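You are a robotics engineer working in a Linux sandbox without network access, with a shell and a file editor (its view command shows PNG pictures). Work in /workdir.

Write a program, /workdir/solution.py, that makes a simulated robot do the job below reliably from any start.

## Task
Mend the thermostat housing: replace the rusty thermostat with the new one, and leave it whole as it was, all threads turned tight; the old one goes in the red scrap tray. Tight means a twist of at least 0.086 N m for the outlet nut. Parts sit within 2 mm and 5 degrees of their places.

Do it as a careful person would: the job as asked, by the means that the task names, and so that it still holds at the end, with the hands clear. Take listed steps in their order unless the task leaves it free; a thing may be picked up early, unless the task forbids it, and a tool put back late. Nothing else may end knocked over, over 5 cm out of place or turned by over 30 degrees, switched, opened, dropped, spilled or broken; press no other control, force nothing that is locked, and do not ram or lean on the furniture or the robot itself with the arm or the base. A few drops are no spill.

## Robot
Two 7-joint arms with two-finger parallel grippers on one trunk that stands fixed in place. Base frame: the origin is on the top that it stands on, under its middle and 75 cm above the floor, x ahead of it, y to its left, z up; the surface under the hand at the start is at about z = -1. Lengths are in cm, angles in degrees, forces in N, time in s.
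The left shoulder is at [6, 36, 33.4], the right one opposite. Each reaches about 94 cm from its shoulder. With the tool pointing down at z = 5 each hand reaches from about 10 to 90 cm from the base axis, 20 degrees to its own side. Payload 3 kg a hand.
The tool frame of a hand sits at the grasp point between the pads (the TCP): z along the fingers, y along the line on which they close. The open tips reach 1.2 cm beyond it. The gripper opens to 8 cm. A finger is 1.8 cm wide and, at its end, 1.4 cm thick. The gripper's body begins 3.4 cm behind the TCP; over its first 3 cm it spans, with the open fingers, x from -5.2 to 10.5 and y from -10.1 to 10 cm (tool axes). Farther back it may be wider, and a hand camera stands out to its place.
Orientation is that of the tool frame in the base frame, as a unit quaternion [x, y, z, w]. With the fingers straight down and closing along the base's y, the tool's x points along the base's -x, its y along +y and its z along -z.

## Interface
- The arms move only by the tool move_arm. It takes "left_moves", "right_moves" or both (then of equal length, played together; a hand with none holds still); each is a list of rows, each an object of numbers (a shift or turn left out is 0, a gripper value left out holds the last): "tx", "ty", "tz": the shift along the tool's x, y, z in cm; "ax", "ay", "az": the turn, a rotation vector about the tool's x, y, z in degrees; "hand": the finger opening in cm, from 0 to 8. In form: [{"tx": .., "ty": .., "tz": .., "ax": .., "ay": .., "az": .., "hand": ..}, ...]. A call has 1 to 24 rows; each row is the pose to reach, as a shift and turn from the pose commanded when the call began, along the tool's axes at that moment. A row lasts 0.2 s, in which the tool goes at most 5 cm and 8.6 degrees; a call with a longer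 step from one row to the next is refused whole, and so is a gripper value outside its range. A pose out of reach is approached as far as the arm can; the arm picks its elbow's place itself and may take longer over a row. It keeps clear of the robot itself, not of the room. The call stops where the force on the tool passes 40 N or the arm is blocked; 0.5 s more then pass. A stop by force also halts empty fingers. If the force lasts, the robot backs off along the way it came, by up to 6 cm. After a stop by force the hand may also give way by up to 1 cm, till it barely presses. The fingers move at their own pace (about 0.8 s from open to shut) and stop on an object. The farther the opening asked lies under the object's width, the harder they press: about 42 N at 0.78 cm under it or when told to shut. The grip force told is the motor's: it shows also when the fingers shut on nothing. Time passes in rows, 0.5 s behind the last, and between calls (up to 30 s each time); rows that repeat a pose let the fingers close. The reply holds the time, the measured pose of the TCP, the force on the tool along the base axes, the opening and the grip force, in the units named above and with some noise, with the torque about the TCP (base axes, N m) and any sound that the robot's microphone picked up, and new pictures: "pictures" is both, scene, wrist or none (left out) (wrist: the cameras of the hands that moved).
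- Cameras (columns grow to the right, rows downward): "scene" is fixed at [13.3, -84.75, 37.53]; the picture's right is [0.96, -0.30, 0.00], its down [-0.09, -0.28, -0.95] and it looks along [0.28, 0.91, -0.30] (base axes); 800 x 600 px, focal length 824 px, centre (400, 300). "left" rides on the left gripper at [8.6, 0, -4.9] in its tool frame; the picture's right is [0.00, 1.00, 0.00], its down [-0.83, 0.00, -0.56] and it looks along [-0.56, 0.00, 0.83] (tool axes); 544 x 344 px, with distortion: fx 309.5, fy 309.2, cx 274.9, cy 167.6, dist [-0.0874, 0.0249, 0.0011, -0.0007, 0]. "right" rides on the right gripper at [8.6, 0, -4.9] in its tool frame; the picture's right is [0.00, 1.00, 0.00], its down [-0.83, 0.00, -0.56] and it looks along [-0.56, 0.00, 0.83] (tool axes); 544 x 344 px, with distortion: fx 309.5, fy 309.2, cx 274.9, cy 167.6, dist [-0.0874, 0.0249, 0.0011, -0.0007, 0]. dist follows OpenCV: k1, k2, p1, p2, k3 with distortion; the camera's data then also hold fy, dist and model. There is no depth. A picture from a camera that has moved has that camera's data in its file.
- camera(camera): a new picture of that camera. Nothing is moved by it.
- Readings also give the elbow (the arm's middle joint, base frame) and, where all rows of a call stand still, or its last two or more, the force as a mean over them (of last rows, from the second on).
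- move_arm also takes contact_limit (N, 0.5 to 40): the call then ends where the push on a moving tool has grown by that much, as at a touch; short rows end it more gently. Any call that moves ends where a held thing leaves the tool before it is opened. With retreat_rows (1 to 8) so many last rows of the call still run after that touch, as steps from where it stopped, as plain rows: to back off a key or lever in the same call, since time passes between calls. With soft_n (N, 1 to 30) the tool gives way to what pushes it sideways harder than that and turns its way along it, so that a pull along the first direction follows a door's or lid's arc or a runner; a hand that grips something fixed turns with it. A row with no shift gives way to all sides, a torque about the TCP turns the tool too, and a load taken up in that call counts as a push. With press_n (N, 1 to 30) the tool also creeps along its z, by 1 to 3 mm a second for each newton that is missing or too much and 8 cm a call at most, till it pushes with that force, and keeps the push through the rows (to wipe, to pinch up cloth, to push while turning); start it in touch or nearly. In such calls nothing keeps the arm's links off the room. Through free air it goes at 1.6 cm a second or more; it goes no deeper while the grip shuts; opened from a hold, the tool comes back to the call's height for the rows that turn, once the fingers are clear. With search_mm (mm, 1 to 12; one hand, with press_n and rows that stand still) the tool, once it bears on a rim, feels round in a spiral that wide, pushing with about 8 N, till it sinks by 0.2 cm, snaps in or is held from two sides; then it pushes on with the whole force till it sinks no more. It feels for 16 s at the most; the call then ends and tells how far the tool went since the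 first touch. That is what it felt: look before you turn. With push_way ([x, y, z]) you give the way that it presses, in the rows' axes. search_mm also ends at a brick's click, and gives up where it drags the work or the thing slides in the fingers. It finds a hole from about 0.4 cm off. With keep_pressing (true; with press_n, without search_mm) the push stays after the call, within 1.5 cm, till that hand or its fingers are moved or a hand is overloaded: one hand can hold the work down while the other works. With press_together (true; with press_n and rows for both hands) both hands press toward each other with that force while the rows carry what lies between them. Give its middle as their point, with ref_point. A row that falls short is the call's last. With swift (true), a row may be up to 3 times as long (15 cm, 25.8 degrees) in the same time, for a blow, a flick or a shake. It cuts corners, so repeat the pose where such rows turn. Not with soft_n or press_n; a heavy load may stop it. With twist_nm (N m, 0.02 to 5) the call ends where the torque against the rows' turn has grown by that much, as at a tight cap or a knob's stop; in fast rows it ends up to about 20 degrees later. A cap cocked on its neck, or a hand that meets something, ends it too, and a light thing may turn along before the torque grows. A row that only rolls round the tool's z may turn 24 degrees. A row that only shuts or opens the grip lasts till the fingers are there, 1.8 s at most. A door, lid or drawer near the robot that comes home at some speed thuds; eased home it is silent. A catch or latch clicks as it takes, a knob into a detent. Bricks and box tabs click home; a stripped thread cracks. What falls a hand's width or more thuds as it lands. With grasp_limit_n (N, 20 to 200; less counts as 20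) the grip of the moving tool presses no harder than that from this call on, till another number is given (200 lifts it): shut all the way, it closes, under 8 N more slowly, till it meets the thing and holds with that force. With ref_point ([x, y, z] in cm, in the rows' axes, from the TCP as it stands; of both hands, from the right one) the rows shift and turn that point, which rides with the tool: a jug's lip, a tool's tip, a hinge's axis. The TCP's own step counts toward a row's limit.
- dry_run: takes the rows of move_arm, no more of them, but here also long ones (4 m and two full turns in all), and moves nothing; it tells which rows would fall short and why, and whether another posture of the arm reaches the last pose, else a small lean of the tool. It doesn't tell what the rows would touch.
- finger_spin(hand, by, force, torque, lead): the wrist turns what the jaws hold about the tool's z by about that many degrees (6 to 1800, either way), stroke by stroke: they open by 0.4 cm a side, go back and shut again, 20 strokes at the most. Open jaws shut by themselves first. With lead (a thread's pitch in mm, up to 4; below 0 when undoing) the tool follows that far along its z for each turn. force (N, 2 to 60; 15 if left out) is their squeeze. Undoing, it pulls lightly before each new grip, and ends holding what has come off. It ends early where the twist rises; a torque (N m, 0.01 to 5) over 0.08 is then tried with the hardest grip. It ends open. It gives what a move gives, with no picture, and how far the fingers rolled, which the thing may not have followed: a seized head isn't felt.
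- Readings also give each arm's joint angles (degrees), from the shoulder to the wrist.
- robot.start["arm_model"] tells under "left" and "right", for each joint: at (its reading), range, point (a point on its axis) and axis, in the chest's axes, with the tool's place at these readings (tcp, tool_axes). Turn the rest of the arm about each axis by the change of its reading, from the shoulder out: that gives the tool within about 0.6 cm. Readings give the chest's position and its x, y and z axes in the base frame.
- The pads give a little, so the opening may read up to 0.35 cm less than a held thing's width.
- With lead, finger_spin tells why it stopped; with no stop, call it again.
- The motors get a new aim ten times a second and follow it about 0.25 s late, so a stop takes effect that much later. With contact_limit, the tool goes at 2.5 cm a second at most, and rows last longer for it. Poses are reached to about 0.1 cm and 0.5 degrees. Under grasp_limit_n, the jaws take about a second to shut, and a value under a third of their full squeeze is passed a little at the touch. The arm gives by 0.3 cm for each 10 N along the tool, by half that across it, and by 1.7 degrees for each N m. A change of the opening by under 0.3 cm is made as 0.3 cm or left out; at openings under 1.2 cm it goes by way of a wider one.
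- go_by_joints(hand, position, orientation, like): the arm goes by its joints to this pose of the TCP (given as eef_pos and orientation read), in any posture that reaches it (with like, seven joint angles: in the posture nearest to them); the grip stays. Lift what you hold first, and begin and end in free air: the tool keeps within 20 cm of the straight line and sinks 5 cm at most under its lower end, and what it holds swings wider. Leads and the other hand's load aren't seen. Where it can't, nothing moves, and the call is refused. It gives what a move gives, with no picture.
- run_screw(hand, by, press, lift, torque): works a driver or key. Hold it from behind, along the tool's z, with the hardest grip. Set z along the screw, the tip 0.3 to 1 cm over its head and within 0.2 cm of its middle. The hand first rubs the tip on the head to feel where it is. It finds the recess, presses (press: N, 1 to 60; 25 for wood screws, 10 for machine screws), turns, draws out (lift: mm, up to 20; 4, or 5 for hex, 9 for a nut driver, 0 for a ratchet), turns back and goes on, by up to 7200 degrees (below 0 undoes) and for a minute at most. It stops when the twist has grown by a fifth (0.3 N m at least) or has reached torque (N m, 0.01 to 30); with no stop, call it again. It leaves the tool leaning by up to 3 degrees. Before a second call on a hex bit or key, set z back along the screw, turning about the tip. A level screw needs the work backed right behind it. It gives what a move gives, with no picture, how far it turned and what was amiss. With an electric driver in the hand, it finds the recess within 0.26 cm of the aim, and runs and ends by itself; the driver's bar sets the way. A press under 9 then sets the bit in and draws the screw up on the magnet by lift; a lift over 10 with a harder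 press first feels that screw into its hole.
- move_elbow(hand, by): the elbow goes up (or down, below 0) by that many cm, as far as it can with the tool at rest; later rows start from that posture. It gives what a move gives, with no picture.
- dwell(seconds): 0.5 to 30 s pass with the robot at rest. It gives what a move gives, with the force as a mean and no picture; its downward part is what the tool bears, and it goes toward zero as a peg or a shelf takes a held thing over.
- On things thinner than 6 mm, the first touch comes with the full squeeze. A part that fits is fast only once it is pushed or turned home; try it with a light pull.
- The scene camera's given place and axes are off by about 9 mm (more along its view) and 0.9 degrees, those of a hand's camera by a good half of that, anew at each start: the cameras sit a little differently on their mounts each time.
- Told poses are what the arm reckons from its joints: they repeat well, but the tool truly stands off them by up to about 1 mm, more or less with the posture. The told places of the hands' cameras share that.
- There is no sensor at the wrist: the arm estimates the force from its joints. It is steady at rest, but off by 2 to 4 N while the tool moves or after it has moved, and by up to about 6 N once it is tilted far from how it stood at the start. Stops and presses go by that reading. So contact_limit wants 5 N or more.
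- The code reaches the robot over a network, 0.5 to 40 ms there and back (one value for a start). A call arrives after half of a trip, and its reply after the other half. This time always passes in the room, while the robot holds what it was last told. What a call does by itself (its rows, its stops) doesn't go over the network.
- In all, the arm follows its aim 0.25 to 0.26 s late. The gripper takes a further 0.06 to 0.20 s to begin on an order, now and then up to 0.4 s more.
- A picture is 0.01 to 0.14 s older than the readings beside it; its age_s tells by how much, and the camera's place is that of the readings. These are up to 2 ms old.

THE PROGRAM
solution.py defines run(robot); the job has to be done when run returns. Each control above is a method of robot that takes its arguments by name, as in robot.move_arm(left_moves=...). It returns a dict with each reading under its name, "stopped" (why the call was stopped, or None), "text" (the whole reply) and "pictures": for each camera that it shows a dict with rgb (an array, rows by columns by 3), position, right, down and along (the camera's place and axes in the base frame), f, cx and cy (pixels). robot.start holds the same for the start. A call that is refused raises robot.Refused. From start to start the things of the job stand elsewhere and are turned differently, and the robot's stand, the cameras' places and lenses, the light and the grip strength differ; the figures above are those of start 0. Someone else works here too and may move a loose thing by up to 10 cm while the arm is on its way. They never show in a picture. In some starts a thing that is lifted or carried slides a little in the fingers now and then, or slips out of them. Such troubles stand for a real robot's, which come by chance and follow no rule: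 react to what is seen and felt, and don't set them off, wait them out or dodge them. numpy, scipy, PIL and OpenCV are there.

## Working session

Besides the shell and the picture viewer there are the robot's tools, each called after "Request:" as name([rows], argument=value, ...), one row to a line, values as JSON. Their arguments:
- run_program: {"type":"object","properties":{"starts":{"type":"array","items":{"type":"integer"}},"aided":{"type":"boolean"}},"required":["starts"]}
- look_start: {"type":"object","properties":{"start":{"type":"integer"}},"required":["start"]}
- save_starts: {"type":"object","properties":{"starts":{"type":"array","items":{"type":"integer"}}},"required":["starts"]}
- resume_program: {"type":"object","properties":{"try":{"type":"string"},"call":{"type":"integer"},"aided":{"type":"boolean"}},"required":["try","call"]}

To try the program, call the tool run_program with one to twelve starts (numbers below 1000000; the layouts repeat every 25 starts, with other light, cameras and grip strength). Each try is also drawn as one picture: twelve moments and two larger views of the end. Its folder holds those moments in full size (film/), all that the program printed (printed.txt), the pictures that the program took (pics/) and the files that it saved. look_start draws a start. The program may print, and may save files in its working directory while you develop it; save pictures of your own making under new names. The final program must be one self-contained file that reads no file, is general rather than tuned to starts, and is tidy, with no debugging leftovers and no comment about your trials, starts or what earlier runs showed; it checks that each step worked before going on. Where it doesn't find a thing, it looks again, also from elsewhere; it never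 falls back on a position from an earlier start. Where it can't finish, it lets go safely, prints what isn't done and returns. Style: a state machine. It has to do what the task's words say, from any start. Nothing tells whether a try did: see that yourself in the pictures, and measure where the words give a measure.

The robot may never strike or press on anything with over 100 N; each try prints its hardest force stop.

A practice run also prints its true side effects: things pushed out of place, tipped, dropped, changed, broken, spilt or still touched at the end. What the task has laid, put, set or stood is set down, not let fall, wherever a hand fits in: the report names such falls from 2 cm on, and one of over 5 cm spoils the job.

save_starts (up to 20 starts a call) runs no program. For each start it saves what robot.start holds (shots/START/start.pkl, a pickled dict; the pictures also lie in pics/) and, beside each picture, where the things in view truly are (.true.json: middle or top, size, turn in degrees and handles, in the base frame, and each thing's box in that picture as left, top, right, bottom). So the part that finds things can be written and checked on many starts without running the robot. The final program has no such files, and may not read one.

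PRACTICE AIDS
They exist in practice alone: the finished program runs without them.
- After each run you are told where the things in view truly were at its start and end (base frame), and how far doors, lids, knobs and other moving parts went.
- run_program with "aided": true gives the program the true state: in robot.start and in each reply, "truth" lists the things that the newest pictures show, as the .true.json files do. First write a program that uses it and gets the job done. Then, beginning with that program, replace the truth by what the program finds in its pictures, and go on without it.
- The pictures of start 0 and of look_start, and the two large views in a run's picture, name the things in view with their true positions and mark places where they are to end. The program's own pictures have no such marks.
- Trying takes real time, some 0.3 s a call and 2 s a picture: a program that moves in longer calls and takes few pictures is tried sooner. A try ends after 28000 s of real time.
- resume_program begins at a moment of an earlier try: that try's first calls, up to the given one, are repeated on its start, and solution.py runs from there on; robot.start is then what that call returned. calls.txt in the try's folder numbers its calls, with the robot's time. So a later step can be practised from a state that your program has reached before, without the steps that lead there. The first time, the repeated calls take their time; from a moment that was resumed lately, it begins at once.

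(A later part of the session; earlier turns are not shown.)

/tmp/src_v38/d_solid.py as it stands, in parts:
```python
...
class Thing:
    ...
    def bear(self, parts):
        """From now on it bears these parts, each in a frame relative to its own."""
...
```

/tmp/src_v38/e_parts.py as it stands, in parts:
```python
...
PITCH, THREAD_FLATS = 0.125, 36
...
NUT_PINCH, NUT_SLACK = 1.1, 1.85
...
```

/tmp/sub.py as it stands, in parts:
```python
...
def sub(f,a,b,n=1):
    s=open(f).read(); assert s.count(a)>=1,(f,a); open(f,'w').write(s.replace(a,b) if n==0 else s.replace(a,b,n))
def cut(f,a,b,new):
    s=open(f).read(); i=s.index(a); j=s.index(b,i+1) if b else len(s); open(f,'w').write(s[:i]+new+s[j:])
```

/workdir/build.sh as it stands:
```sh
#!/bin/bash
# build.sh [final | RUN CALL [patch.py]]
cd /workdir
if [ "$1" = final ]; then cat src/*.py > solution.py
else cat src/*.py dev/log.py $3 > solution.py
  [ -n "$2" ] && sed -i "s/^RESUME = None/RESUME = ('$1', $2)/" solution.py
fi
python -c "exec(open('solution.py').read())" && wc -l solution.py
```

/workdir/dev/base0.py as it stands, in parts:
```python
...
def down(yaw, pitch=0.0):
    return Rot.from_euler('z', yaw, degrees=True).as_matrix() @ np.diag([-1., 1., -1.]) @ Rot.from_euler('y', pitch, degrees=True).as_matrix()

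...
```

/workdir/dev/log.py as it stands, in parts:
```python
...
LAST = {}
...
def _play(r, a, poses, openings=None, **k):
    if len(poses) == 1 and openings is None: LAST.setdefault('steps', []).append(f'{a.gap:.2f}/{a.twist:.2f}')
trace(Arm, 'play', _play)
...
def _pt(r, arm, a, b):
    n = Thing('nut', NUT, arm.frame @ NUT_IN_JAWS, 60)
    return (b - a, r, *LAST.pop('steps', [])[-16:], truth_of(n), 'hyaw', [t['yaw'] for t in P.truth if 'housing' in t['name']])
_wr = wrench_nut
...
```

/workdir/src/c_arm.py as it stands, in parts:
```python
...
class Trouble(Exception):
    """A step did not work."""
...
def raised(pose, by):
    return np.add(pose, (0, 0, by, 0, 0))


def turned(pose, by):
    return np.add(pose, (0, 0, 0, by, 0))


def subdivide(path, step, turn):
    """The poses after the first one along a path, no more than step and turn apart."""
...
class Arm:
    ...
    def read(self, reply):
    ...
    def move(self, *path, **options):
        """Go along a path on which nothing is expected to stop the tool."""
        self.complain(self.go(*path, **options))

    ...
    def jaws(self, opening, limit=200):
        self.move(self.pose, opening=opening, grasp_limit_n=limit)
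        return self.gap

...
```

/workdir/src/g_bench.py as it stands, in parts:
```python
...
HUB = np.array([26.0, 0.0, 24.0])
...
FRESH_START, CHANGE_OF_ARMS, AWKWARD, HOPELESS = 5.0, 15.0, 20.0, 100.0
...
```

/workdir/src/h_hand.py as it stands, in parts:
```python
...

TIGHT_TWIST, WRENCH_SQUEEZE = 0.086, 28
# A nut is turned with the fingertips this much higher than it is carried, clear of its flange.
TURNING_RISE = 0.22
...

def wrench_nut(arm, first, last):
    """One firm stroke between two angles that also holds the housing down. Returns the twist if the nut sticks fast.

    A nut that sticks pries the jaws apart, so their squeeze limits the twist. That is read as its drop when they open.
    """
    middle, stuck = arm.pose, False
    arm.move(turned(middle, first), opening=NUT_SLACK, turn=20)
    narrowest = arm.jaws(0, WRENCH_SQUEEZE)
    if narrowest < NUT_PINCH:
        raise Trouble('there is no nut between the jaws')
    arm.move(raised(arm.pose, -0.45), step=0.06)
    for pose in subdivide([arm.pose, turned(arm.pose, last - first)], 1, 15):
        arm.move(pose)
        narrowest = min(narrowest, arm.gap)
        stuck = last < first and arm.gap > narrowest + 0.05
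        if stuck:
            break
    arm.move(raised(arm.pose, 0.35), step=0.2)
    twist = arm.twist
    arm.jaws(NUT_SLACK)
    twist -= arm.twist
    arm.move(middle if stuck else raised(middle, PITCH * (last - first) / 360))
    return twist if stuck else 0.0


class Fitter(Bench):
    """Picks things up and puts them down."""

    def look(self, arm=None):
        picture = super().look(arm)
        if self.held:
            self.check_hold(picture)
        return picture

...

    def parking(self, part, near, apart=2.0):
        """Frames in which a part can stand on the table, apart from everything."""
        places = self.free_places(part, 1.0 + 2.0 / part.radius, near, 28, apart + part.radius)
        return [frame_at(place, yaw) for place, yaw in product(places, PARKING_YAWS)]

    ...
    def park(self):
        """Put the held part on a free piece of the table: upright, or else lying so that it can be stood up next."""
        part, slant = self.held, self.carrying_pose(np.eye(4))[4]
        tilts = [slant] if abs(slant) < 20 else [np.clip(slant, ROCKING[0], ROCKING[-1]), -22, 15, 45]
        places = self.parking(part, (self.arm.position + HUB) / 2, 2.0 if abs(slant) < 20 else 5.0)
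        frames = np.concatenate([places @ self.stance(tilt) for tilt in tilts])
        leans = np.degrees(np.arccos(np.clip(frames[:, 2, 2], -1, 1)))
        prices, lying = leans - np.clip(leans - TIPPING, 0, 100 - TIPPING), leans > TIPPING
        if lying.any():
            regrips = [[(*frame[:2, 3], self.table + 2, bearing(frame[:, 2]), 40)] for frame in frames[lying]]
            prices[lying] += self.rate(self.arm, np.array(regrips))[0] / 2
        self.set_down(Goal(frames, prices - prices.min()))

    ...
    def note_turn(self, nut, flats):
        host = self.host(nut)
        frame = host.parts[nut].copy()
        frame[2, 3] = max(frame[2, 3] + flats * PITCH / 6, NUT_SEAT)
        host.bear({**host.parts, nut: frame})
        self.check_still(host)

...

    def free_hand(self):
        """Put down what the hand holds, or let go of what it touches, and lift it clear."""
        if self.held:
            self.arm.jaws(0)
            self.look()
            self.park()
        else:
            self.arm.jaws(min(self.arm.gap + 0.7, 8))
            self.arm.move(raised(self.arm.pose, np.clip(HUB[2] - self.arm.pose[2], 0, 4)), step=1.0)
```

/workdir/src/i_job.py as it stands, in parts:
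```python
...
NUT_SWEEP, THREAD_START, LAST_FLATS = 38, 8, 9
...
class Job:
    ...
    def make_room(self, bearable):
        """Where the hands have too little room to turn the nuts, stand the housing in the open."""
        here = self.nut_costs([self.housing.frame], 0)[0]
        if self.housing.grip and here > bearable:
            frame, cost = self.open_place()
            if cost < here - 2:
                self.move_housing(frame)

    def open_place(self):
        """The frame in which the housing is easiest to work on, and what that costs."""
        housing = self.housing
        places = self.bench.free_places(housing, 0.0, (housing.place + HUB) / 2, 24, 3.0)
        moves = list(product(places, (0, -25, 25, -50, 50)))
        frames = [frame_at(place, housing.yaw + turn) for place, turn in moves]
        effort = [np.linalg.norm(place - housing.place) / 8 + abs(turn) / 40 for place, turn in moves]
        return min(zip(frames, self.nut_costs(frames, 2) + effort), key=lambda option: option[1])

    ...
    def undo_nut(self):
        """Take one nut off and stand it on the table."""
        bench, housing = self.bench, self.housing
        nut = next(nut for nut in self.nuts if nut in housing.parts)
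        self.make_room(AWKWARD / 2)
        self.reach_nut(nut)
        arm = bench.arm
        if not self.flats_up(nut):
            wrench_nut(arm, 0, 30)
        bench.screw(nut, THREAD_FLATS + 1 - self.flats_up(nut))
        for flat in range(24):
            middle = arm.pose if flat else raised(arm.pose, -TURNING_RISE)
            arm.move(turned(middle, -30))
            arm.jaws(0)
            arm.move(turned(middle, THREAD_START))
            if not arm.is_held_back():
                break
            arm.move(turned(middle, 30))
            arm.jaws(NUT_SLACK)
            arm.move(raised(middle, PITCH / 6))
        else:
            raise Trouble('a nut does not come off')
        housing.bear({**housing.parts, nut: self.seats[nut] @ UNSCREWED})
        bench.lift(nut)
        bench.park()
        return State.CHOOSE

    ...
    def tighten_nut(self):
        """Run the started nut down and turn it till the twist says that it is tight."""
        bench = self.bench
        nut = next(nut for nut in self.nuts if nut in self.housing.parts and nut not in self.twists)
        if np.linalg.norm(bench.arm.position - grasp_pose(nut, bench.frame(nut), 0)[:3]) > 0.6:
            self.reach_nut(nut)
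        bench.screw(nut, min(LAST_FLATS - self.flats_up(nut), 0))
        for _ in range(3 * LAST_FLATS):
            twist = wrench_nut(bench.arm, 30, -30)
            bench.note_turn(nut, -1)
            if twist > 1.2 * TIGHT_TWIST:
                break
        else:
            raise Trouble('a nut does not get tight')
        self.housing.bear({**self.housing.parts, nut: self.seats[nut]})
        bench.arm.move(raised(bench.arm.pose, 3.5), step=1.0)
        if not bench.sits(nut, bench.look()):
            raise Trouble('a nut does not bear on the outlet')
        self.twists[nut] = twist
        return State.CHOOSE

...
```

```bash
cd /workdir && cp -r src /tmp/src_v39 && cat > /tmp/p.py <<'E'
exec(open('/tmp/sub.py').read())
g,h,i,c='src/g_bench.py','src/h_hand.py','src/i_job.py','src/c_arm.py'
cut(h,"def wrench_nut(","class Fitter",'''def felt_twist(arm):
    """The mean torque over a few small turns in the tightening direction; each move shifts the single readings."""
    readings = []
    for _ in range(8):
        arm.move(turned(arm.pose, -1))
        readings.append(arm.twist)
    return np.mean(readings)


def wrench_nut(arm, first, last):
    """One firm stroke between two angles that also holds the housing down. Returns the twist if the nut sticks fast.

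    A nut that sticks pries the jaws apart, so their squeeze limits the twist. It is read against that of open jaws.
    """
    middle, twist = arm.pose, None
    arm.move(turned(middle, first), opening=NUT_SLACK, turn=20)
    narrowest = arm.jaws(0, WRENCH_SQUEEZE)
    if narrowest < NUT_PINCH:
        raise Trouble('there is no nut between the jaws')
    arm.move(raised(arm.pose, -WRENCH_PRESS), step=0.06)
    for pose in subdivide([arm.pose, turned(arm.pose, last - first)], 1, 10):
        arm.move(pose, turn=20)
        narrowest = min(narrowest, arm.gap)
        if last < first and arm.gap > narrowest + 0.05:
            twist = felt_twist(arm)
            break
    arm.move(raised(arm.pose, WRENCH_PRESS), opening=NUT_SLACK, step=0.12)
    if twist is None:
        arm.move(raised(middle, PITCH * (last - first) / 360), turn=20)
        return None
    arm.move(turned(middle, 8), turn=20)
    return twist - felt_twist(arm)


''')
sub(h,"TIGHT_TWIST, WRENCH_SQUEEZE = 0.086, 28\n","TIGHT_TWIST, WRENCH_SQUEEZE, WRENCH_PRESS = 0.086, 28, 0.45\n")
cut(i,"        for _ in range(3 * LAST_FLATS):","        self.housing.bear({**self.housing.parts, nut: self.seats[nut]})","        twist = bench.tighten(nut)\n")
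sub(h,"    def free_hand(self):",'''    def tighten(self, nut):
        """Turn the nut between the open jaws down firmly till it is tight. Returns the twist that it has borne."""
        beginnings = []
        for _ in range(27):
            twist = wrench_nut(self.arm, beginnings.pop() if beginnings else 30, -30)
            self.note_turn(nut, -1)
            if twist is not None and twist > 1.25 * TIGHT_TWIST:
                return twist
            if twist is not None:
                # The jaws may have shut on the nut's corners, where they have no purchase.
                beginnings = beginnings or [30, -10, 10]
        raise Trouble('a nut does not get tight')

    def free_hand(self):''')
sub(h,'''    def parking(self, part, near, apart=2.0):''','''    def parking(self, part, near):''')
sub(h,"28, apart + part.radius)","28, 3.5 + 0.7 * part.radius)")
sub(h,"(self.arm.position + HUB) / 2, 2.0 if abs(slant) < 20 else 5.0)","(self.arm.position + HUB) / 2)")
sub(i,"        self.make_room(AWKWARD / 2)\n","        self.make_room(AWKWARD * (0.5 if nut is self.nuts[0] else 1.5))\n")
sub(i,"""        effort = [np.linalg.norm(place - housing.place) / 8 + abs(turn) / 40 for place, turn in moves]
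""","""        parked = [nut.place for nut in self.nuts if nut in self.bench.things]
        effort = [np.linalg.norm(place - housing.place) / 8 + abs(turn) / 40
                  + sum(max(14 - np.linalg.norm(place - other), 0) for other in parked) for place, turn in moves]
""")
# dev layer
d='dev/log.py'
sub(d,"""    if len(poses) == 1 and openings is None: LAST.setdefault('steps', []).append(f'{a.gap:.2f}/{a.twist:.2f}')""","""    if len(poses) == 1 and openings is None: LAST.setdefault('steps', []).append(f'{a.gap * 100 - 100:.0f}/{a.twist * 100:.0f}')""")
sub(d,"LAST.pop('steps', [])[-16:]","LAST.pop('steps', [])[-26:]")
E
python /tmp/p.py && ./build.sh 039_start404 734
```

```text
1928 solution.py
```

Request:
resume_program(try="039_start404", call=734, aided=true)

```text
start 404: the program ran to its end; ended at 1651 s after 353 calls; force stops 0; side effects: none; picture: runs/041_start404/film.png
truly, at the start (base frame, cm): thermostat housing middle [21.7, -21.9, 3.9], turned -59.0 degrees; new thermostat middle [27.1, -37.0, 1.8], turned 109.0 degrees; water outlet middle [23.1, -20.6, 7.9], turned -59.0 degrees; outlet nut middle [26.3, -18.6, 7.5], turned -59.0 degrees; outlet nut middle [17.7, -18.8, 7.5], turned -59.0 degrees; outlet nut middle [22.1, -26.2, 7.5], turned -59.0 degrees; scrap top [17.6, 10.2, 0.1], turned -77.0 degrees; leaflet middle [43.4, -2.7, 13.0], turned -66.0 degrees
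truly, at the end (base frame, cm): thermostat housing middle [21.7, -21.8, 3.9], turned -59.0 degrees; water outlet middle [23.1, -20.5, 7.9], turned -59.0 degrees; outlet nut middle [26.3, -18.6, 7.5], turned 88.0 degrees; outlet nut middle [17.7, -18.7, 7.5], turned -123.0 degrees; outlet nut middle [22.1, -26.1, 7.5], turned -37.0 degrees; rusty thermostat middle [18.4, 7.6, 2.2], turned -127.0 degrees; scrap top [17.6, 10.2, 0.1], turned -77.0 degrees; leaflet middle [43.4, -2.7, 13.0], turned -66.0 degrees; red scrap tray middle [17.6, 10.2, 1.2], turned -77.0 degrees
Done. Twists of the nuts: 0.11 N m, 0.23 N m, 0.26 N m
```

```bash
cd /workdir && grep "wrench_nut\|TROUBLE" runs/041_start404/log.txt | sed 's/  */ /g; s/err \[[^]]*\]//; s/tilt 0//' | cut -c1-260
```

```text
 760 1287 wrench_nut -60 None 25/4 25/0 25/6 25/-2 25/-3 25/6  -29.4  hyaw [-34.0]
 772 1298 wrench_nut -60 None 21/6 21/0 21/2 21/0 21/1 21/-1  -29.6  hyaw [-33.0]
 784 1310 wrench_nut -60 None 21/-2 21/-9 21/-3 21/8 21/2 21/-1  -29.5  hyaw [-34.0]
 796 1320 wrench_nut -60 None 25/6 25/3 25/9 25/2 25/5 25/2  -29.6  hyaw [-34.0]
 808 1331 wrench_nut -60 None 21/1 21/-1 21/1 21/8 21/-4 21/9  -29.5  hyaw [-34.0]
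 820 1342 wrench_nut -60 None 21/4 21/-7 21/1 21/1 21/10 21/7  -29.6  hyaw [-34.0]
 832 1353 wrench_nut -60 None 21/4 21/6 21/1 21/4 21/9 21/-7  -29.7  hyaw [-34.0]
 844 1364 wrench_nut -60 None 21/-3 21/-8 21/9 21/5 21/8 21/-2  -29.6  hyaw [-34.0]
 871 1386 wrench_nut -60 0.23 21/-3 21/12 25/17 25/14 33/25 33/29 36/24 36/22 36/23 36/20 36/23 36/27 36/24 87/-6 87/-3 87/-3 87/7 87/0 87/2 87/9 87/0  5.2  hyaw [-34.0]
 936 1510 wrench_nut -60 None 21/-4 21/-6 21/-1 21/2 21/10 21/-4  -29.2  hyaw [-35.0]
 948 1521 wrench_nut -60 None 21/7 21/6 21/8 21/3 21/2 21/5  -29.3  hyaw [-35.0]
 960 1532 wrench_nut -60 None 21/10 21/-1 21/10 21/-3 21/7 21/9  -29.6  hyaw [-35.0]
 972 1543 wrench_nut -60 None 21/6 21/9 21/8 21/-1 21/2 21/5  -29.2  hyaw [-36.0]
 984 1554 wrench_nut -60 None 21/-5 21/2 21/-3 21/6 21/2 21/0  -29.3  hyaw [-36.0]
 996 1565 wrench_nut -60 None 21/-6 21/-6 21/-2 21/1 21/-3 21/-2  -29.3  hyaw [-35.0]
1008 1576 wrench_nut -60 None 21/-3 21/-3 21/-4 21/-8 21/-3 21/3  29.4  hyaw [-36.0]
1020 1587 wrench_nut -60 None 21/8 21/11 21/-3 21/3 21/11 21/2  29.7  hyaw [-35.0]
1032 1598 wrench_nut -60 None 21/-3 21/5 21/5 21/-1 21/-1 21/-2  29.5  hyaw [-35.0]
1057 1618 wrench_nut -60 0.26 25/25 29/26 36/24 36/21 36/13 36/20 36/28 40/28 40/17 40/11 40/5 87/-2 87/-1 87/-8 87/-5 87/-9 87/-9 87/-9 87/-12 87/-11  -20.6  hyaw [-36.0]
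```

```bash
cd /workdir && ./build.sh && cat > dev/sum.sh <<'E'
#!/bin/bash
for d in /workdir/runs/$1_*; do echo "== ${d##*/} $(grep "wrench_nut -\|tighten_nut ==" $d/log.txt | awk '{if($3=="tighten_nut")printf "| "; else if($5=="None")printf "."; else printf " %s", $5}') $(tail -1 $d/log.txt)"
grep "^[A-Z_]*:\|DROP\|make_way ==\|stand_up ==\| spot " $d/log.txt | awk '!($3=="spot" && $1<16)' | grep -v "forced drop" | sed "s,=======.*,,; s,  *, ,g" | cut -c1-120 | uniq -c | sed 's/^ *1 //'; done
E
chmod +x dev/sum.sh
```

```text
1928 solution.py
```

Request:
run_program(starts=[407,409,410,411,414,415,416,417,418,420,422,424])

```text
start 407: the program ran to its end; ended at 49 s after 34 calls; force stops 0; side effects: none; picture: runs/042_start407/film.png
truly, at the start (base frame, cm): thermostat housing middle [26.0, 119.1, 3.7], turned -138.0 degrees; new thermostat middle [42.0, 118.5, 1.6], turned -80.0 degrees; water outlet middle [27.6, 118.0, 7.7], turned -138.0 degrees; outlet nut middle [28.3, 123.7, 7.3], turned -138.0 degrees; outlet nut middle [21.9, 117.9, 7.3], turned -138.0 degrees; scrap top [40.3, 150.3, -0.1], turned -96.0 degrees; leaflet middle [48.8, 0.5, 12.8], turned -96.0 degrees
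truly, at the end (base frame, cm): thermostat housing middle [26.0, 119.1, 3.7], turned -138.0 degrees; new thermostat middle [42.0, 118.5, 1.6], turned -80.0 degrees; water outlet middle [27.6, 118.0, 7.7], turned -138.0 degrees; outlet nut middle [30.1, 115.2, 7.3], turned -138.0 degrees; outlet nut middle [28.3, 123.7, 7.3], turned -138.0 degrees; outlet nut middle [21.9, 117.9, 7.3], turned -138.0 degrees; scrap top [40.3, 150.3, -0.1], turned -96.0 degrees
Not done: scrapping the rusty thermostat, seating the new thermostat, refitting the outlet, tightening the nuts

start 409: the program ran to its end; ended at 1451 s after 947 calls; force stops 0; side effects: none; picture: runs/042_start409/film.png
truly, at the start (base frame, cm): thermostat housing middle [21.9, -11.5, 3.3], turned -99.0 degrees; new thermostat middle [9.5, -22.5, 1.2], turned -90.0 degrees; water outlet middle [23.8, -11.3, 7.3], turned -99.0 degrees; outlet nut middle [27.6, -11.9, 6.9], turned -99.0 degrees; outlet nut middle [20.8, -6.5, 6.9], turned -99.0 degrees; outlet nut middle [19.5, -15.1, 6.9], turned -99.0 degrees; leaflet middle [48.5, -13.6, 12.4], turned -91.0 degrees
truly, at the end (base frame, cm): thermostat housing middle [22.4, -12.1, 3.3], turned -97.0 degrees; new thermostat middle [23.2, -11.8, 3.4], turned -57.0 degrees; water outlet middle [24.4, -12.0, 7.3], turned -97.0 degrees; outlet nut middle [28.1, -12.4, 6.9], turned -99.0 degrees; outlet nut middle [21.2, -7.1, 6.9], turned 20.0 degrees; outlet nut middle [20.1, -15.7, 6.9], turned 19.0 degrees; rusty thermostat middle [24.3, 14.0, 1.6], turned 50.0 degrees; leaflet middle [48.5, -13.6, 12.4], turned -91.0 degrees; red scrap tray middle [24.8, 16.0, 0.6], turned -99.0 degrees
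Done. Twists of the nuts: 0.23 N m, 0.29 N m, 0.13 N m

start 410: the program ran to its end; ended at 1646 s after 1094 calls; force stops 0; side effects: none; picture: runs/042_start410/film.png
truly, at the start (base frame, cm): thermostat housing middle [10.4, 17.0, 3.8], turned -31.0 degrees; new thermostat middle [15.1, -2.2, 1.7], turned -39.0 degrees; water outlet middle [10.9, 18.8, 7.8], turned -31.0 degrees; outlet nut middle [12.9, 22.1, 7.3], turned -31.0 degrees; outlet nut middle [5.3, 17.8, 7.3], turned -31.0 degrees; outlet nut middle [12.8, 13.4, 7.3], turned -31.0 degrees; scrap top [22.1, 38.9, 0.0], turned -92.0 degrees; leaflet middle [49.5, 12.5, 12.9], turned -83.0 degrees; red scrap tray middle [22.1, 38.9, 1.1], turned -92.0 degrees
truly, at the end (base frame, cm): thermostat housing middle [10.3, 17.1, 3.8], turned -31.0 degrees; new thermostat middle [10.3, 17.9, 3.9], turned -21.0 degrees; water outlet middle [10.9, 18.8, 7.8], turned -31.0 degrees; outlet nut middle [12.8, 22.1, 7.4], turned -34.0 degrees; outlet nut middle [5.3, 17.9, 7.4], turned -96.0 degrees; outlet nut middle [12.7, 13.5, 7.4], turned -35.0 degrees; rusty thermostat middle [22.2, 38.8, 2.1], turned 38.0 degrees; scrap top [22.1, 38.9, 0.0], turned -92.0 degrees; leaflet middle [49.5, 12.5, 12.9], turned -83.0 degrees
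Done. Twists of the nuts: 0.15 N m, 0.17 N m, 0.23 N m

start 411: the program ran to its end; ended at 1594 s after 1023 calls; force stops 1, the hardest at 40 N; side effects: none; picture: runs/042_start411/film.png
truly, at the start (base frame, cm): thermostat housing middle [22.2, -18.7, 4.0], turned -42.0 degrees; new thermostat middle [7.0, -11.3, 1.9], turned -28.0 degrees; water outlet middle [23.1, -17.0, 8.1], turned -42.0 degrees; outlet nut middle [25.6, -14.2, 7.6], turned -42.0 degrees; outlet nut middle [17.4, -16.9, 7.6], turned -42.0 degrees; outlet nut middle [23.9, -22.7, 7.6], turned -42.0 degrees; rusty thermostat middle [22.3, -17.9, 4.1], turned -42.0 degrees; scrap top [21.3, 19.6, 0.3], turned -93.0 degrees; leaflet middle [45.1, -4.1, 13.1], turned -90.0 degrees
truly, at the end (base frame, cm): thermostat housing middle [23.8, -9.6, 4.0], turned -50.0 degrees; new thermostat middle [24.0, -8.9, 4.1], turned -7.0 degrees; water outlet middle [24.9, -8.1, 8.1], turned -50.0 degrees; outlet nut middle [27.8, -5.6, 7.6], turned 69.0 degrees; outlet nut middle [19.3, -7.2, 7.6], turned -111.0 degrees; outlet nut middle [24.9, -13.8, 7.6], turned 69.0 degrees; rusty thermostat middle [21.2, 17.5, 2.3], turned -45.0 degrees; scrap top [21.3, 19.6, 0.3], turned -93.0 degrees; leaflet middle [45.1, -4.1, 13.1], turned -90.0 degrees; red scrap tray middle [21.3, 19.6, 1.4], turned -93.0 degrees
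Not done: putting the housing back

start 414: the program ran to its end; ended at 1533 s after 1042 calls; force stops 1, the hardest at 64 N; side effects: none; picture: runs/042_start414/film.png
truly, at the start (base frame, cm): thermostat housing middle [15.5, -17.3, 3.6], turned -125.0 degrees; new thermostat middle [32.4, -11.2, 1.5], turned 113.0 degrees; water outlet middle [17.2, -18.0, 7.7], turned -125.0 degrees; outlet nut middle [20.4, -20.2, 7.2], turned -125.0 degrees; outlet nut middle [16.6, -12.3, 7.2], turned -125.0 degrees; outlet nut middle [11.7, -19.5, 7.2], turned -125.0 degrees; rusty thermostat middle [16.2, -17.3, 3.7], turned -125.0 degrees; scrap top [23.3, 26.6, -0.1], turned -94.0 degrees; leaflet middle [52.5, 8.3, 12.7], turned -91.0 degrees
truly, at the end (base frame, cm): thermostat housing middle [15.4, -17.1, 3.6], turned -125.0 degrees; new thermostat middle [16.3, -17.1, 3.7], turned -86.0 degrees; water outlet middle [17.3, -17.8, 7.7], turned -125.0 degrees; outlet nut middle [20.3, -20.0, 7.2], turned -125.0 degrees; outlet nut middle [16.6, -12.1, 7.2], turned -8.0 degrees; outlet nut middle [11.7, -19.3, 7.2], turned -7.0 degrees; rusty thermostat middle [23.6, 24.7, 1.9], turned -164.0 degrees; scrap top [23.3, 26.6, -0.1], turned -94.0 degrees; leaflet middle [52.5, 8.3, 12.7], turned -91.0 degrees
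Done. Twists of the nuts: 0.12 N m, 0.35 N m, 0.24 N m

start 415: the program ran to its end; ended at 42 s after 34 calls; force stops 0; side effects: none; picture: runs/042_start415/film.png
truly, at the start (base frame, cm): thermostat housing middle [9.4, -20.1, 4.2], turned -67.0 degrees; new thermostat middle [24.4, -46.2, 2.1], turned -147.0 degrees; water outlet middle [10.9, -18.9, 8.2], turned -67.0 degrees; outlet nut middle [14.4, -17.5, 7.7], turned -67.0 degrees; outlet nut middle [5.8, -16.4, 7.7], turned -67.0 degrees; outlet nut middle [9.2, -24.4, 7.7], turned -67.0 degrees; rusty thermostat middle [9.8, -19.4, 4.3], turned -67.0 degrees; scrap top [21.1, 7.2, 0.4], turned -102.0 degrees; leaflet middle [44.0, -22.3, 13.3], turned -95.0 degrees
truly, at the end (base frame, cm): thermostat housing middle [9.4, -20.1, 4.2], turned -67.0 degrees; new thermostat middle [24.4, -46.2, 2.1], turned -147.0 degrees; water outlet middle [10.9, -18.9, 8.2], turned -67.0 degrees; outlet nut middle [14.4, -17.5, 7.7], turned -67.0 degrees; outlet nut middle [5.8, -16.4, 7.7], turned -67.0 degrees; rusty thermostat middle [9.8, -19.4, 4.3], turned -67.0 degrees; scrap top [21.1, 7.2, 0.4], turned -102.0 degrees; leaflet middle [44.0, -22.3, 13.3], turned -95.0 degrees
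Not done: scrapping the rusty thermostat, seating the new thermostat, refitting the outlet, tightening the nuts

start 416: the program ran to its end; ended at 1485 s after 967 calls; force stops 0; side effects: none; picture: runs/042_start416/film.png
truly, at the start (base frame, cm): thermostat housing middle [18.0, -11.3, 3.3], turned -146.0 degrees; new thermostat middle [18.9, -29.1, 1.2], turned 17.0 degrees; water outlet middle [19.4, -12.6, 7.4], turned -146.0 degrees; outlet nut middle [21.5, -15.7, 6.9], turned -146.0 degrees; outlet nut middle [20.9, -7.1, 6.9], turned -146.0 degrees; outlet nut middle [13.7, -11.9, 6.9], turned -146.0 degrees; rusty thermostat middle [18.7, -11.6, 3.4], turned -146.0 degrees; scrap top [20.5, 8.0, -0.4], turned -93.0 degrees; leaflet middle [47.3, -20.4, 12.4], turned -91.0 degrees; red scrap tray middle [20.5, 8.0, 0.7], turned -93.0 degrees
truly, at the end (base frame, cm): thermostat housing middle [18.0, -11.1, 3.3], turned -146.0 degrees; new thermostat middle [18.7, -11.5, 3.4], turned -97.0 degrees; water outlet middle [19.4, -12.5, 7.4], turned -147.0 degrees; outlet nut middle [21.5, -15.6, 6.9], turned -33.0 degrees; outlet nut middle [20.9, -6.9, 6.9], turned -93.0 degrees; outlet nut middle [13.7, -11.7, 6.9], turned -92.0 degrees; rusty thermostat middle [20.8, 6.0, 1.6], turned 77.0 degrees; scrap top [20.5, 8.0, -0.4], turned -93.0 degrees; red scrap tray middle [20.5, 8.0, 0.7], turned -93.0 degrees; leaflet middle [47.3, -20.4, 12.4], turned -91.0 degrees
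Done. Twists of the nuts: 0.21 N m, 0.20 N m, 0.22 N m

start 417: the program ran to its end; ended at 1514 s after 1050 calls; force stops 0; side effects: none; picture: runs/042_start417/film.png
truly, at the start (base frame, cm): thermostat housing middle [15.4, 11.0, 3.4], turned -120.0 degrees; new thermostat middle [11.5, -20.8, 1.3], turned -92.0 degrees; water outlet middle [17.2, 10.5, 7.4], turned -120.0 degrees; outlet nut middle [20.5, 8.6, 7.0], turned -120.0 degrees; outlet nut middle [16.1, 16.1, 7.0], turned -120.0 degrees; outlet nut middle [11.8, 8.6, 7.0], turned -120.0 degrees; rusty thermostat middle [16.1, 11.1, 3.5], turned -120.0 degrees; scrap top [25.6, 29.3, -0.4], turned -103.0 degrees; leaflet middle [44.2, -12.4, 12.5], turned -106.0 degrees
truly, at the end (base frame, cm): thermostat housing middle [15.4, 10.9, 3.4], turned -121.0 degrees; new thermostat middle [16.2, 11.0, 3.5], turned 60.0 degrees; water outlet middle [17.3, 10.4, 7.4], turned -120.0 degrees; outlet nut middle [20.5, 8.4, 7.0], turned -125.0 degrees; outlet nut middle [16.2, 15.9, 7.0], turned -10.0 degrees; outlet nut middle [11.8, 8.5, 7.0], turned -65.0 degrees; rusty thermostat middle [25.1, 27.1, 1.7], turned -74.0 degrees; scrap top [25.6, 29.3, -0.4], turned -103.0 degrees; leaflet middle [44.2, -12.4, 12.5], turned -106.0 degrees
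Done. Twists of the nuts: 0.31 N m, 0.34 N m, 0.18 N m

start 418: the program ran to its end; ended at 1473 s after 950 calls; force stops 0; side effects: none; picture: runs/042_start418/film.png
truly, at the start (base frame, cm): thermostat housing middle [10.1, -17.2, 3.5], turned -101.0 degrees; new thermostat middle [20.4, 6.1, 1.4], turned -129.0 degrees; water outlet middle [12.0, -17.1, 7.5], turned -101.0 degrees; outlet nut middle [15.7, -17.8, 7.1], turned -101.0 degrees; outlet nut middle [9.1, -12.2, 7.1], turned -101.0 degrees; outlet nut middle [7.5, -20.7, 7.1], turned -101.0 degrees; rusty thermostat middle [10.8, -16.9, 3.6], turned -101.0 degrees; scrap top [13.8, 19.0, -0.3], turned -81.0 degrees; leaflet middle [45.0, 2.6, 12.6], turned -78.0 degrees
truly, at the end (base frame, cm): thermostat housing middle [10.1, -17.2, 3.5], turned -101.0 degrees; new thermostat middle [10.8, -16.9, 3.6], turned -121.0 degrees; water outlet middle [12.0, -17.1, 7.5], turned -101.0 degrees; outlet nut middle [15.7, -17.9, 7.1], turned 11.0 degrees; outlet nut middle [9.2, -12.1, 7.1], turned 11.0 degrees; outlet nut middle [7.5, -20.6, 7.1], turned 12.0 degrees; rusty thermostat middle [14.1, 16.9, 1.8], turned 109.0 degrees; scrap top [13.8, 19.0, -0.3], turned -81.0 degrees; leaflet middle [45.0, 2.6, 12.6], turned -78.0 degrees; red scrap tray middle [13.8, 19.0, 0.8], turned -81.0 degrees
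Done. Twists of the nuts: 0.29 N m, 0.15 N m, 0.16 N m

start 420: the program ran to its end; ended at 1434 s after 927 calls; force stops 0; side effects: none; picture: runs/042_start420/film.png
truly, at the start (base frame, cm): thermostat housing middle [20.0, -4.9, 3.6], turned -100.0 degrees; new thermostat middle [21.8, -21.1, 1.6], turned 101.0 degrees; water outlet middle [22.0, -4.8, 7.7], turned -100.0 degrees; outlet nut middle [25.7, -5.5, 7.2], turned -100.0 degrees; outlet nut middle [19.1, 0.1, 7.2], turned -100.0 degrees; outlet nut middle [17.5, -8.4, 7.2], turned -100.0 degrees; rusty thermostat middle [20.8, -4.6, 3.8], turned -100.0 degrees; scrap top [20.6, 20.0, -0.1], turned -90.0 degrees; leaflet middle [46.0, -7.5, 12.8], turned -86.0 degrees; red scrap tray middle [20.6, 20.0, 1.0], turned -90.0 degrees
truly, at the end (base frame, cm): thermostat housing middle [20.1, -5.2, 3.6], turned -101.0 degrees; new thermostat middle [20.8, -4.9, 3.8], turned -156.0 degrees; water outlet middle [22.0, -5.1, 7.7], turned -102.0 degrees; outlet nut middle [25.8, -5.8, 7.2], turned 137.0 degrees; outlet nut middle [19.3, -0.1, 7.2], turned 15.0 degrees; outlet nut middle [17.6, -8.6, 7.2], turned 15.0 degrees; rusty thermostat middle [20.4, 19.5, 2.0], turned 141.0 degrees; scrap top [20.6, 20.0, -0.1], turned -90.0 degrees; leaflet middle [46.1, -8.3, 12.8], turned -86.0 degrees; red scrap tray middle [20.6, 20.0, 1.0], turned -90.0 degrees
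Done. Twists of the nuts: 0.13 N m, 0.25 N m, 0.17 N m

start 422: the program ran to its end; ended at 1560 s after 1009 calls; force stops 0; side effects: none; picture: runs/042_start422/film.png
truly, at the start (base frame, cm): thermostat housing middle [19.7, -18.5, 3.3], turned -153.0 degrees; new thermostat middle [22.0, -38.8, 1.2], turned -160.0 degrees; water outlet middle [20.9, -20.0, 7.3], turned -153.0 degrees; outlet nut middle [22.6, -23.3, 6.8], turned -153.0 degrees; outlet nut middle [23.1, -14.7, 6.8], turned -153.0 degrees; outlet nut middle [15.4, -18.6, 6.8], turned -153.0 degrees; scrap top [15.1, 9.8, -0.5], turned -78.0 degrees; leaflet middle [42.9, -1.2, 12.4], turned -81.0 degrees; red scrap tray middle [15.1, 9.8, 0.6], turned -78.0 degrees
truly, at the end (base frame, cm): thermostat housing middle [19.6, -18.4, 3.3], turned -153.0 degrees; water outlet middle [20.9, -19.9, 7.3], turned -153.0 degrees; outlet nut middle [22.6, -23.2, 6.9], turned -96.0 degrees; outlet nut middle [23.0, -14.5, 6.9], turned 84.0 degrees; outlet nut middle [15.3, -18.5, 6.8], turned -99.0 degrees; rusty thermostat middle [15.4, 7.6, 1.6], turned -89.0 degrees; scrap top [15.1, 9.8, -0.5], turned -78.0 degrees; leaflet middle [42.9, -1.2, 12.4], turned -81.0 degrees; red scrap tray middle [15.1, 9.8, 0.6], turned -78.0 degrees
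Done. Twists of the nuts: 0.11 N m, 0.27 N m, 0.18 N m

start 424: the program ran to its end; ended at 1470 s after 972 calls; force stops 0; side effects: none; picture: runs/042_start424/film.png
truly, at the start (base frame, cm): thermostat housing middle [23.4, -3.9, 3.9], turned -78.0 degrees; water outlet middle [25.1, -3.1, 8.0], turned -78.0 degrees; outlet nut middle [28.8, -2.3, 7.5], turned -78.0 degrees; outlet nut middle [20.5, 0.3, 7.5], turned -78.0 degrees; outlet nut middle [22.4, -8.1, 7.5], turned -78.0 degrees; scrap top [20.6, 23.0, 0.2], turned -95.0 degrees; leaflet middle [46.0, 0.0, 13.1], turned -101.0 degrees; red scrap tray middle [20.6, 23.0, 1.3], turned -95.0 degrees
truly, at the end (base frame, cm): thermostat housing middle [23.4, -4.1, 3.9], turned -75.0 degrees; new thermostat middle [23.9, -3.6, 4.1], turned 75.0 degrees; water outlet middle [25.1, -3.3, 8.0], turned -76.0 degrees; outlet nut middle [28.8, -2.2, 7.5], turned -167.0 degrees; outlet nut middle [20.4, 0.0, 7.5], turned 42.0 degrees; outlet nut middle [22.6, -8.4, 7.5], turned 41.0 degrees; rusty thermostat middle [20.9, 21.1, 2.3], turned -104.0 degrees; scrap top [20.6, 23.0, 0.2], turned -95.0 degrees; leaflet middle [46.0, 0.0, 13.1], turned -101.0 degrees; red scrap tray middle [20.6, 23.0, 1.3], turned -95.0 degrees
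Done. Twists of the nuts: 0.18 N m, 0.14 N m, 0.26 N m
```

```bash
cd /workdir; ls runs | grep ^042; cat dev/sum.sh; dev/sum.sh 042; wc -l src/*
```

```text
042_start407
042_start409
042_start410
042_start411
042_start414
042_start415
042_start416
042_start417
042_start418
042_start420
042_start422
042_start424
#!/bin/bash
for d in /workdir/runs/$1_*; do echo "== ${d##*/} $(grep "wrench_nut -\|tighten_nut ==" $d/log.txt | awk '{if($3=="tighten_nut")printf "| "; else if($5=="None")printf "."; else printf " %s", $5}') $(tail -1 $d/log.txt)"
grep "^[A-Z_]*:\|DROP\|make_way ==\|stand_up ==\| spot " $d/log.txt | awk '!($3=="spot" && $1<16)' | grep -v "forced drop" | sed "s,=======.*,,; s,  *, ,g" | cut -c1-120 | uniq -c | sed 's/^ *1 //'; done
== 042_start407    34     49  END
 24 36 spot housing 0.05 [ 6.73 -32.77 -0.5 ] -60.4 0.0 
 24 36 spot scrap tray 0.0 [-2.63 -1.18 -0.49] 30.01 0.0 
 24 36 spot leaflet 0.05 [26.02 19.22 -0.47] -6.77 0.0 
 24 36 spot new thermostat 0.09 [32.8 38.25 -0.52] -0.04 0.0 
 34 49 spot housing 0.06 [ 8.35 -33.87 -0.5 ] 119.86 0.0 
 34 49 spot scrap tray 0.0 [-2.51 -1.12 -0.49] 29.91 0.0 
 34 49 spot leaflet 0.04 [27.28 30.41 -0.34] -7.36 0.0 
 34 49 spot new thermostat 0.06 [ 24.49 -26.42 -0.64] 1.1 0.0 
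SURVEY: not found: housing, scrap tray, leaflet, new thermostat
== 042_start409 | ........ 0.23| ........ 0.29| ........ 0.13  947   1451  END
== 042_start410 | ........ -0.01 0.08 0.15| ........ 0.17| ........ 0.08 0.23 1094   1646  END
 836 1314 spot nut 0.64 [33.26 2.19 -0.43] -8.18 0.26 
== 042_start411 | ........ 0.19| ........ 0.18| ........ 0.12 1023   1594  END
 376 759 spot outlet 0.82 [45.98 36.26 -0.15] -121.85 0.0 
FIT_OUTLET: the left arm stopped: stopped in row 5 (left hand): the held thing left the tool; the commanded pose is now 
RECOVER: the outlet has slipped out of the fingers
PUT_BACK: the left arm stopped: stopped in row 4 (left hand): the force on the tool passed its limit at 40 N (the readin
PUT_BACK: no hand gets there
1006 1553 make_way 
PUT_BACK: no hand gets there
1008 1558 make_way 
PUT_BACK: no hand gets there
1010 1562 make_way 
PUT_BACK: no hand gets there
1012 1566 make_way 
PUT_BACK: no hand gets there
1014 1571 make_way 
PUT_BACK: no hand gets there
1016 1575 make_way 
PUT_BACK: no hand gets there
1018 1579 make_way 
PUT_BACK: no hand gets there
== 042_start414 | ........ 0.12| ........|  0.35| ......... 0.24 1042   1533  END
UNDO_NUT: the left arm stopped: stopped in row 3 (left hand): the held thing left the tool; the commanded pose is now th
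RECOVER: the housing has slipped out of the fingers
TIGHTEN_NUT: the left arm stopped: stopped in row 1 (left hand): the force on the tool passed its limit at 64 N (the rea
== 042_start415    34     42  END
 24 32 spot leaflet 0.13 [ 35.12 -20.1 0.57] -8.13 0.0 
 34 42 spot leaflet 0.18 [ 34.53 -21.34 -1.23] -5.09 0.0 
SURVEY: not found: leaflet
== 042_start416 | ........ 0.02 0.21| ........ 0.2| ........ 0.22  967   1484  END
== 042_start417 | ........ 0.31| ........ 0.1 0.27|  0.34| ........ 0.18 1050   1514  END
 798 1223 spot housing 0.13 [25.49 11.19 -0.78] -170.07 0.0 
TIGHTEN_NUT: the housing turns along with a nut
== 042_start418 | ........ 0.1 0.29| ........ 0.15| ........ 0.16  950   1473  END
== 042_start420 | ........ 0.13| ........ 0.25| ........ 0.17  927   1434  END
REMOVE_OUTLET: the left arm stopped: stopped in row 17 (left hand): the held thing left the tool; the commanded pose is 
RECOVER: the outlet has slipped out of the fingers
 250 554 spot outlet 0.6 [36.27 17.22 -0.48] -38.49 0.0 
== 042_start422 | ........ 0.11| ........ 0.27| ........ 0.18 1009   1560  END
== 042_start424 | ......... 0.18| ........ 0.14| ........ 0.26  972   1470  END
UNDO_NUT: the left arm stopped: stopped in row 4 (left hand): the held thing left the tool; the commanded pose is now th
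RECOVER: the nut has slipped out of the fingers
   16 src/a_head.py
  153 src/b_kin.py
  147 src/c_arm.py
  141 src/d_solid.py
   49 src/e_parts.py
  283 src/f_see.py
  318 src/g_bench.py
  360 src/h_hand.py
  330 src/i_job.py
 1797 total
```

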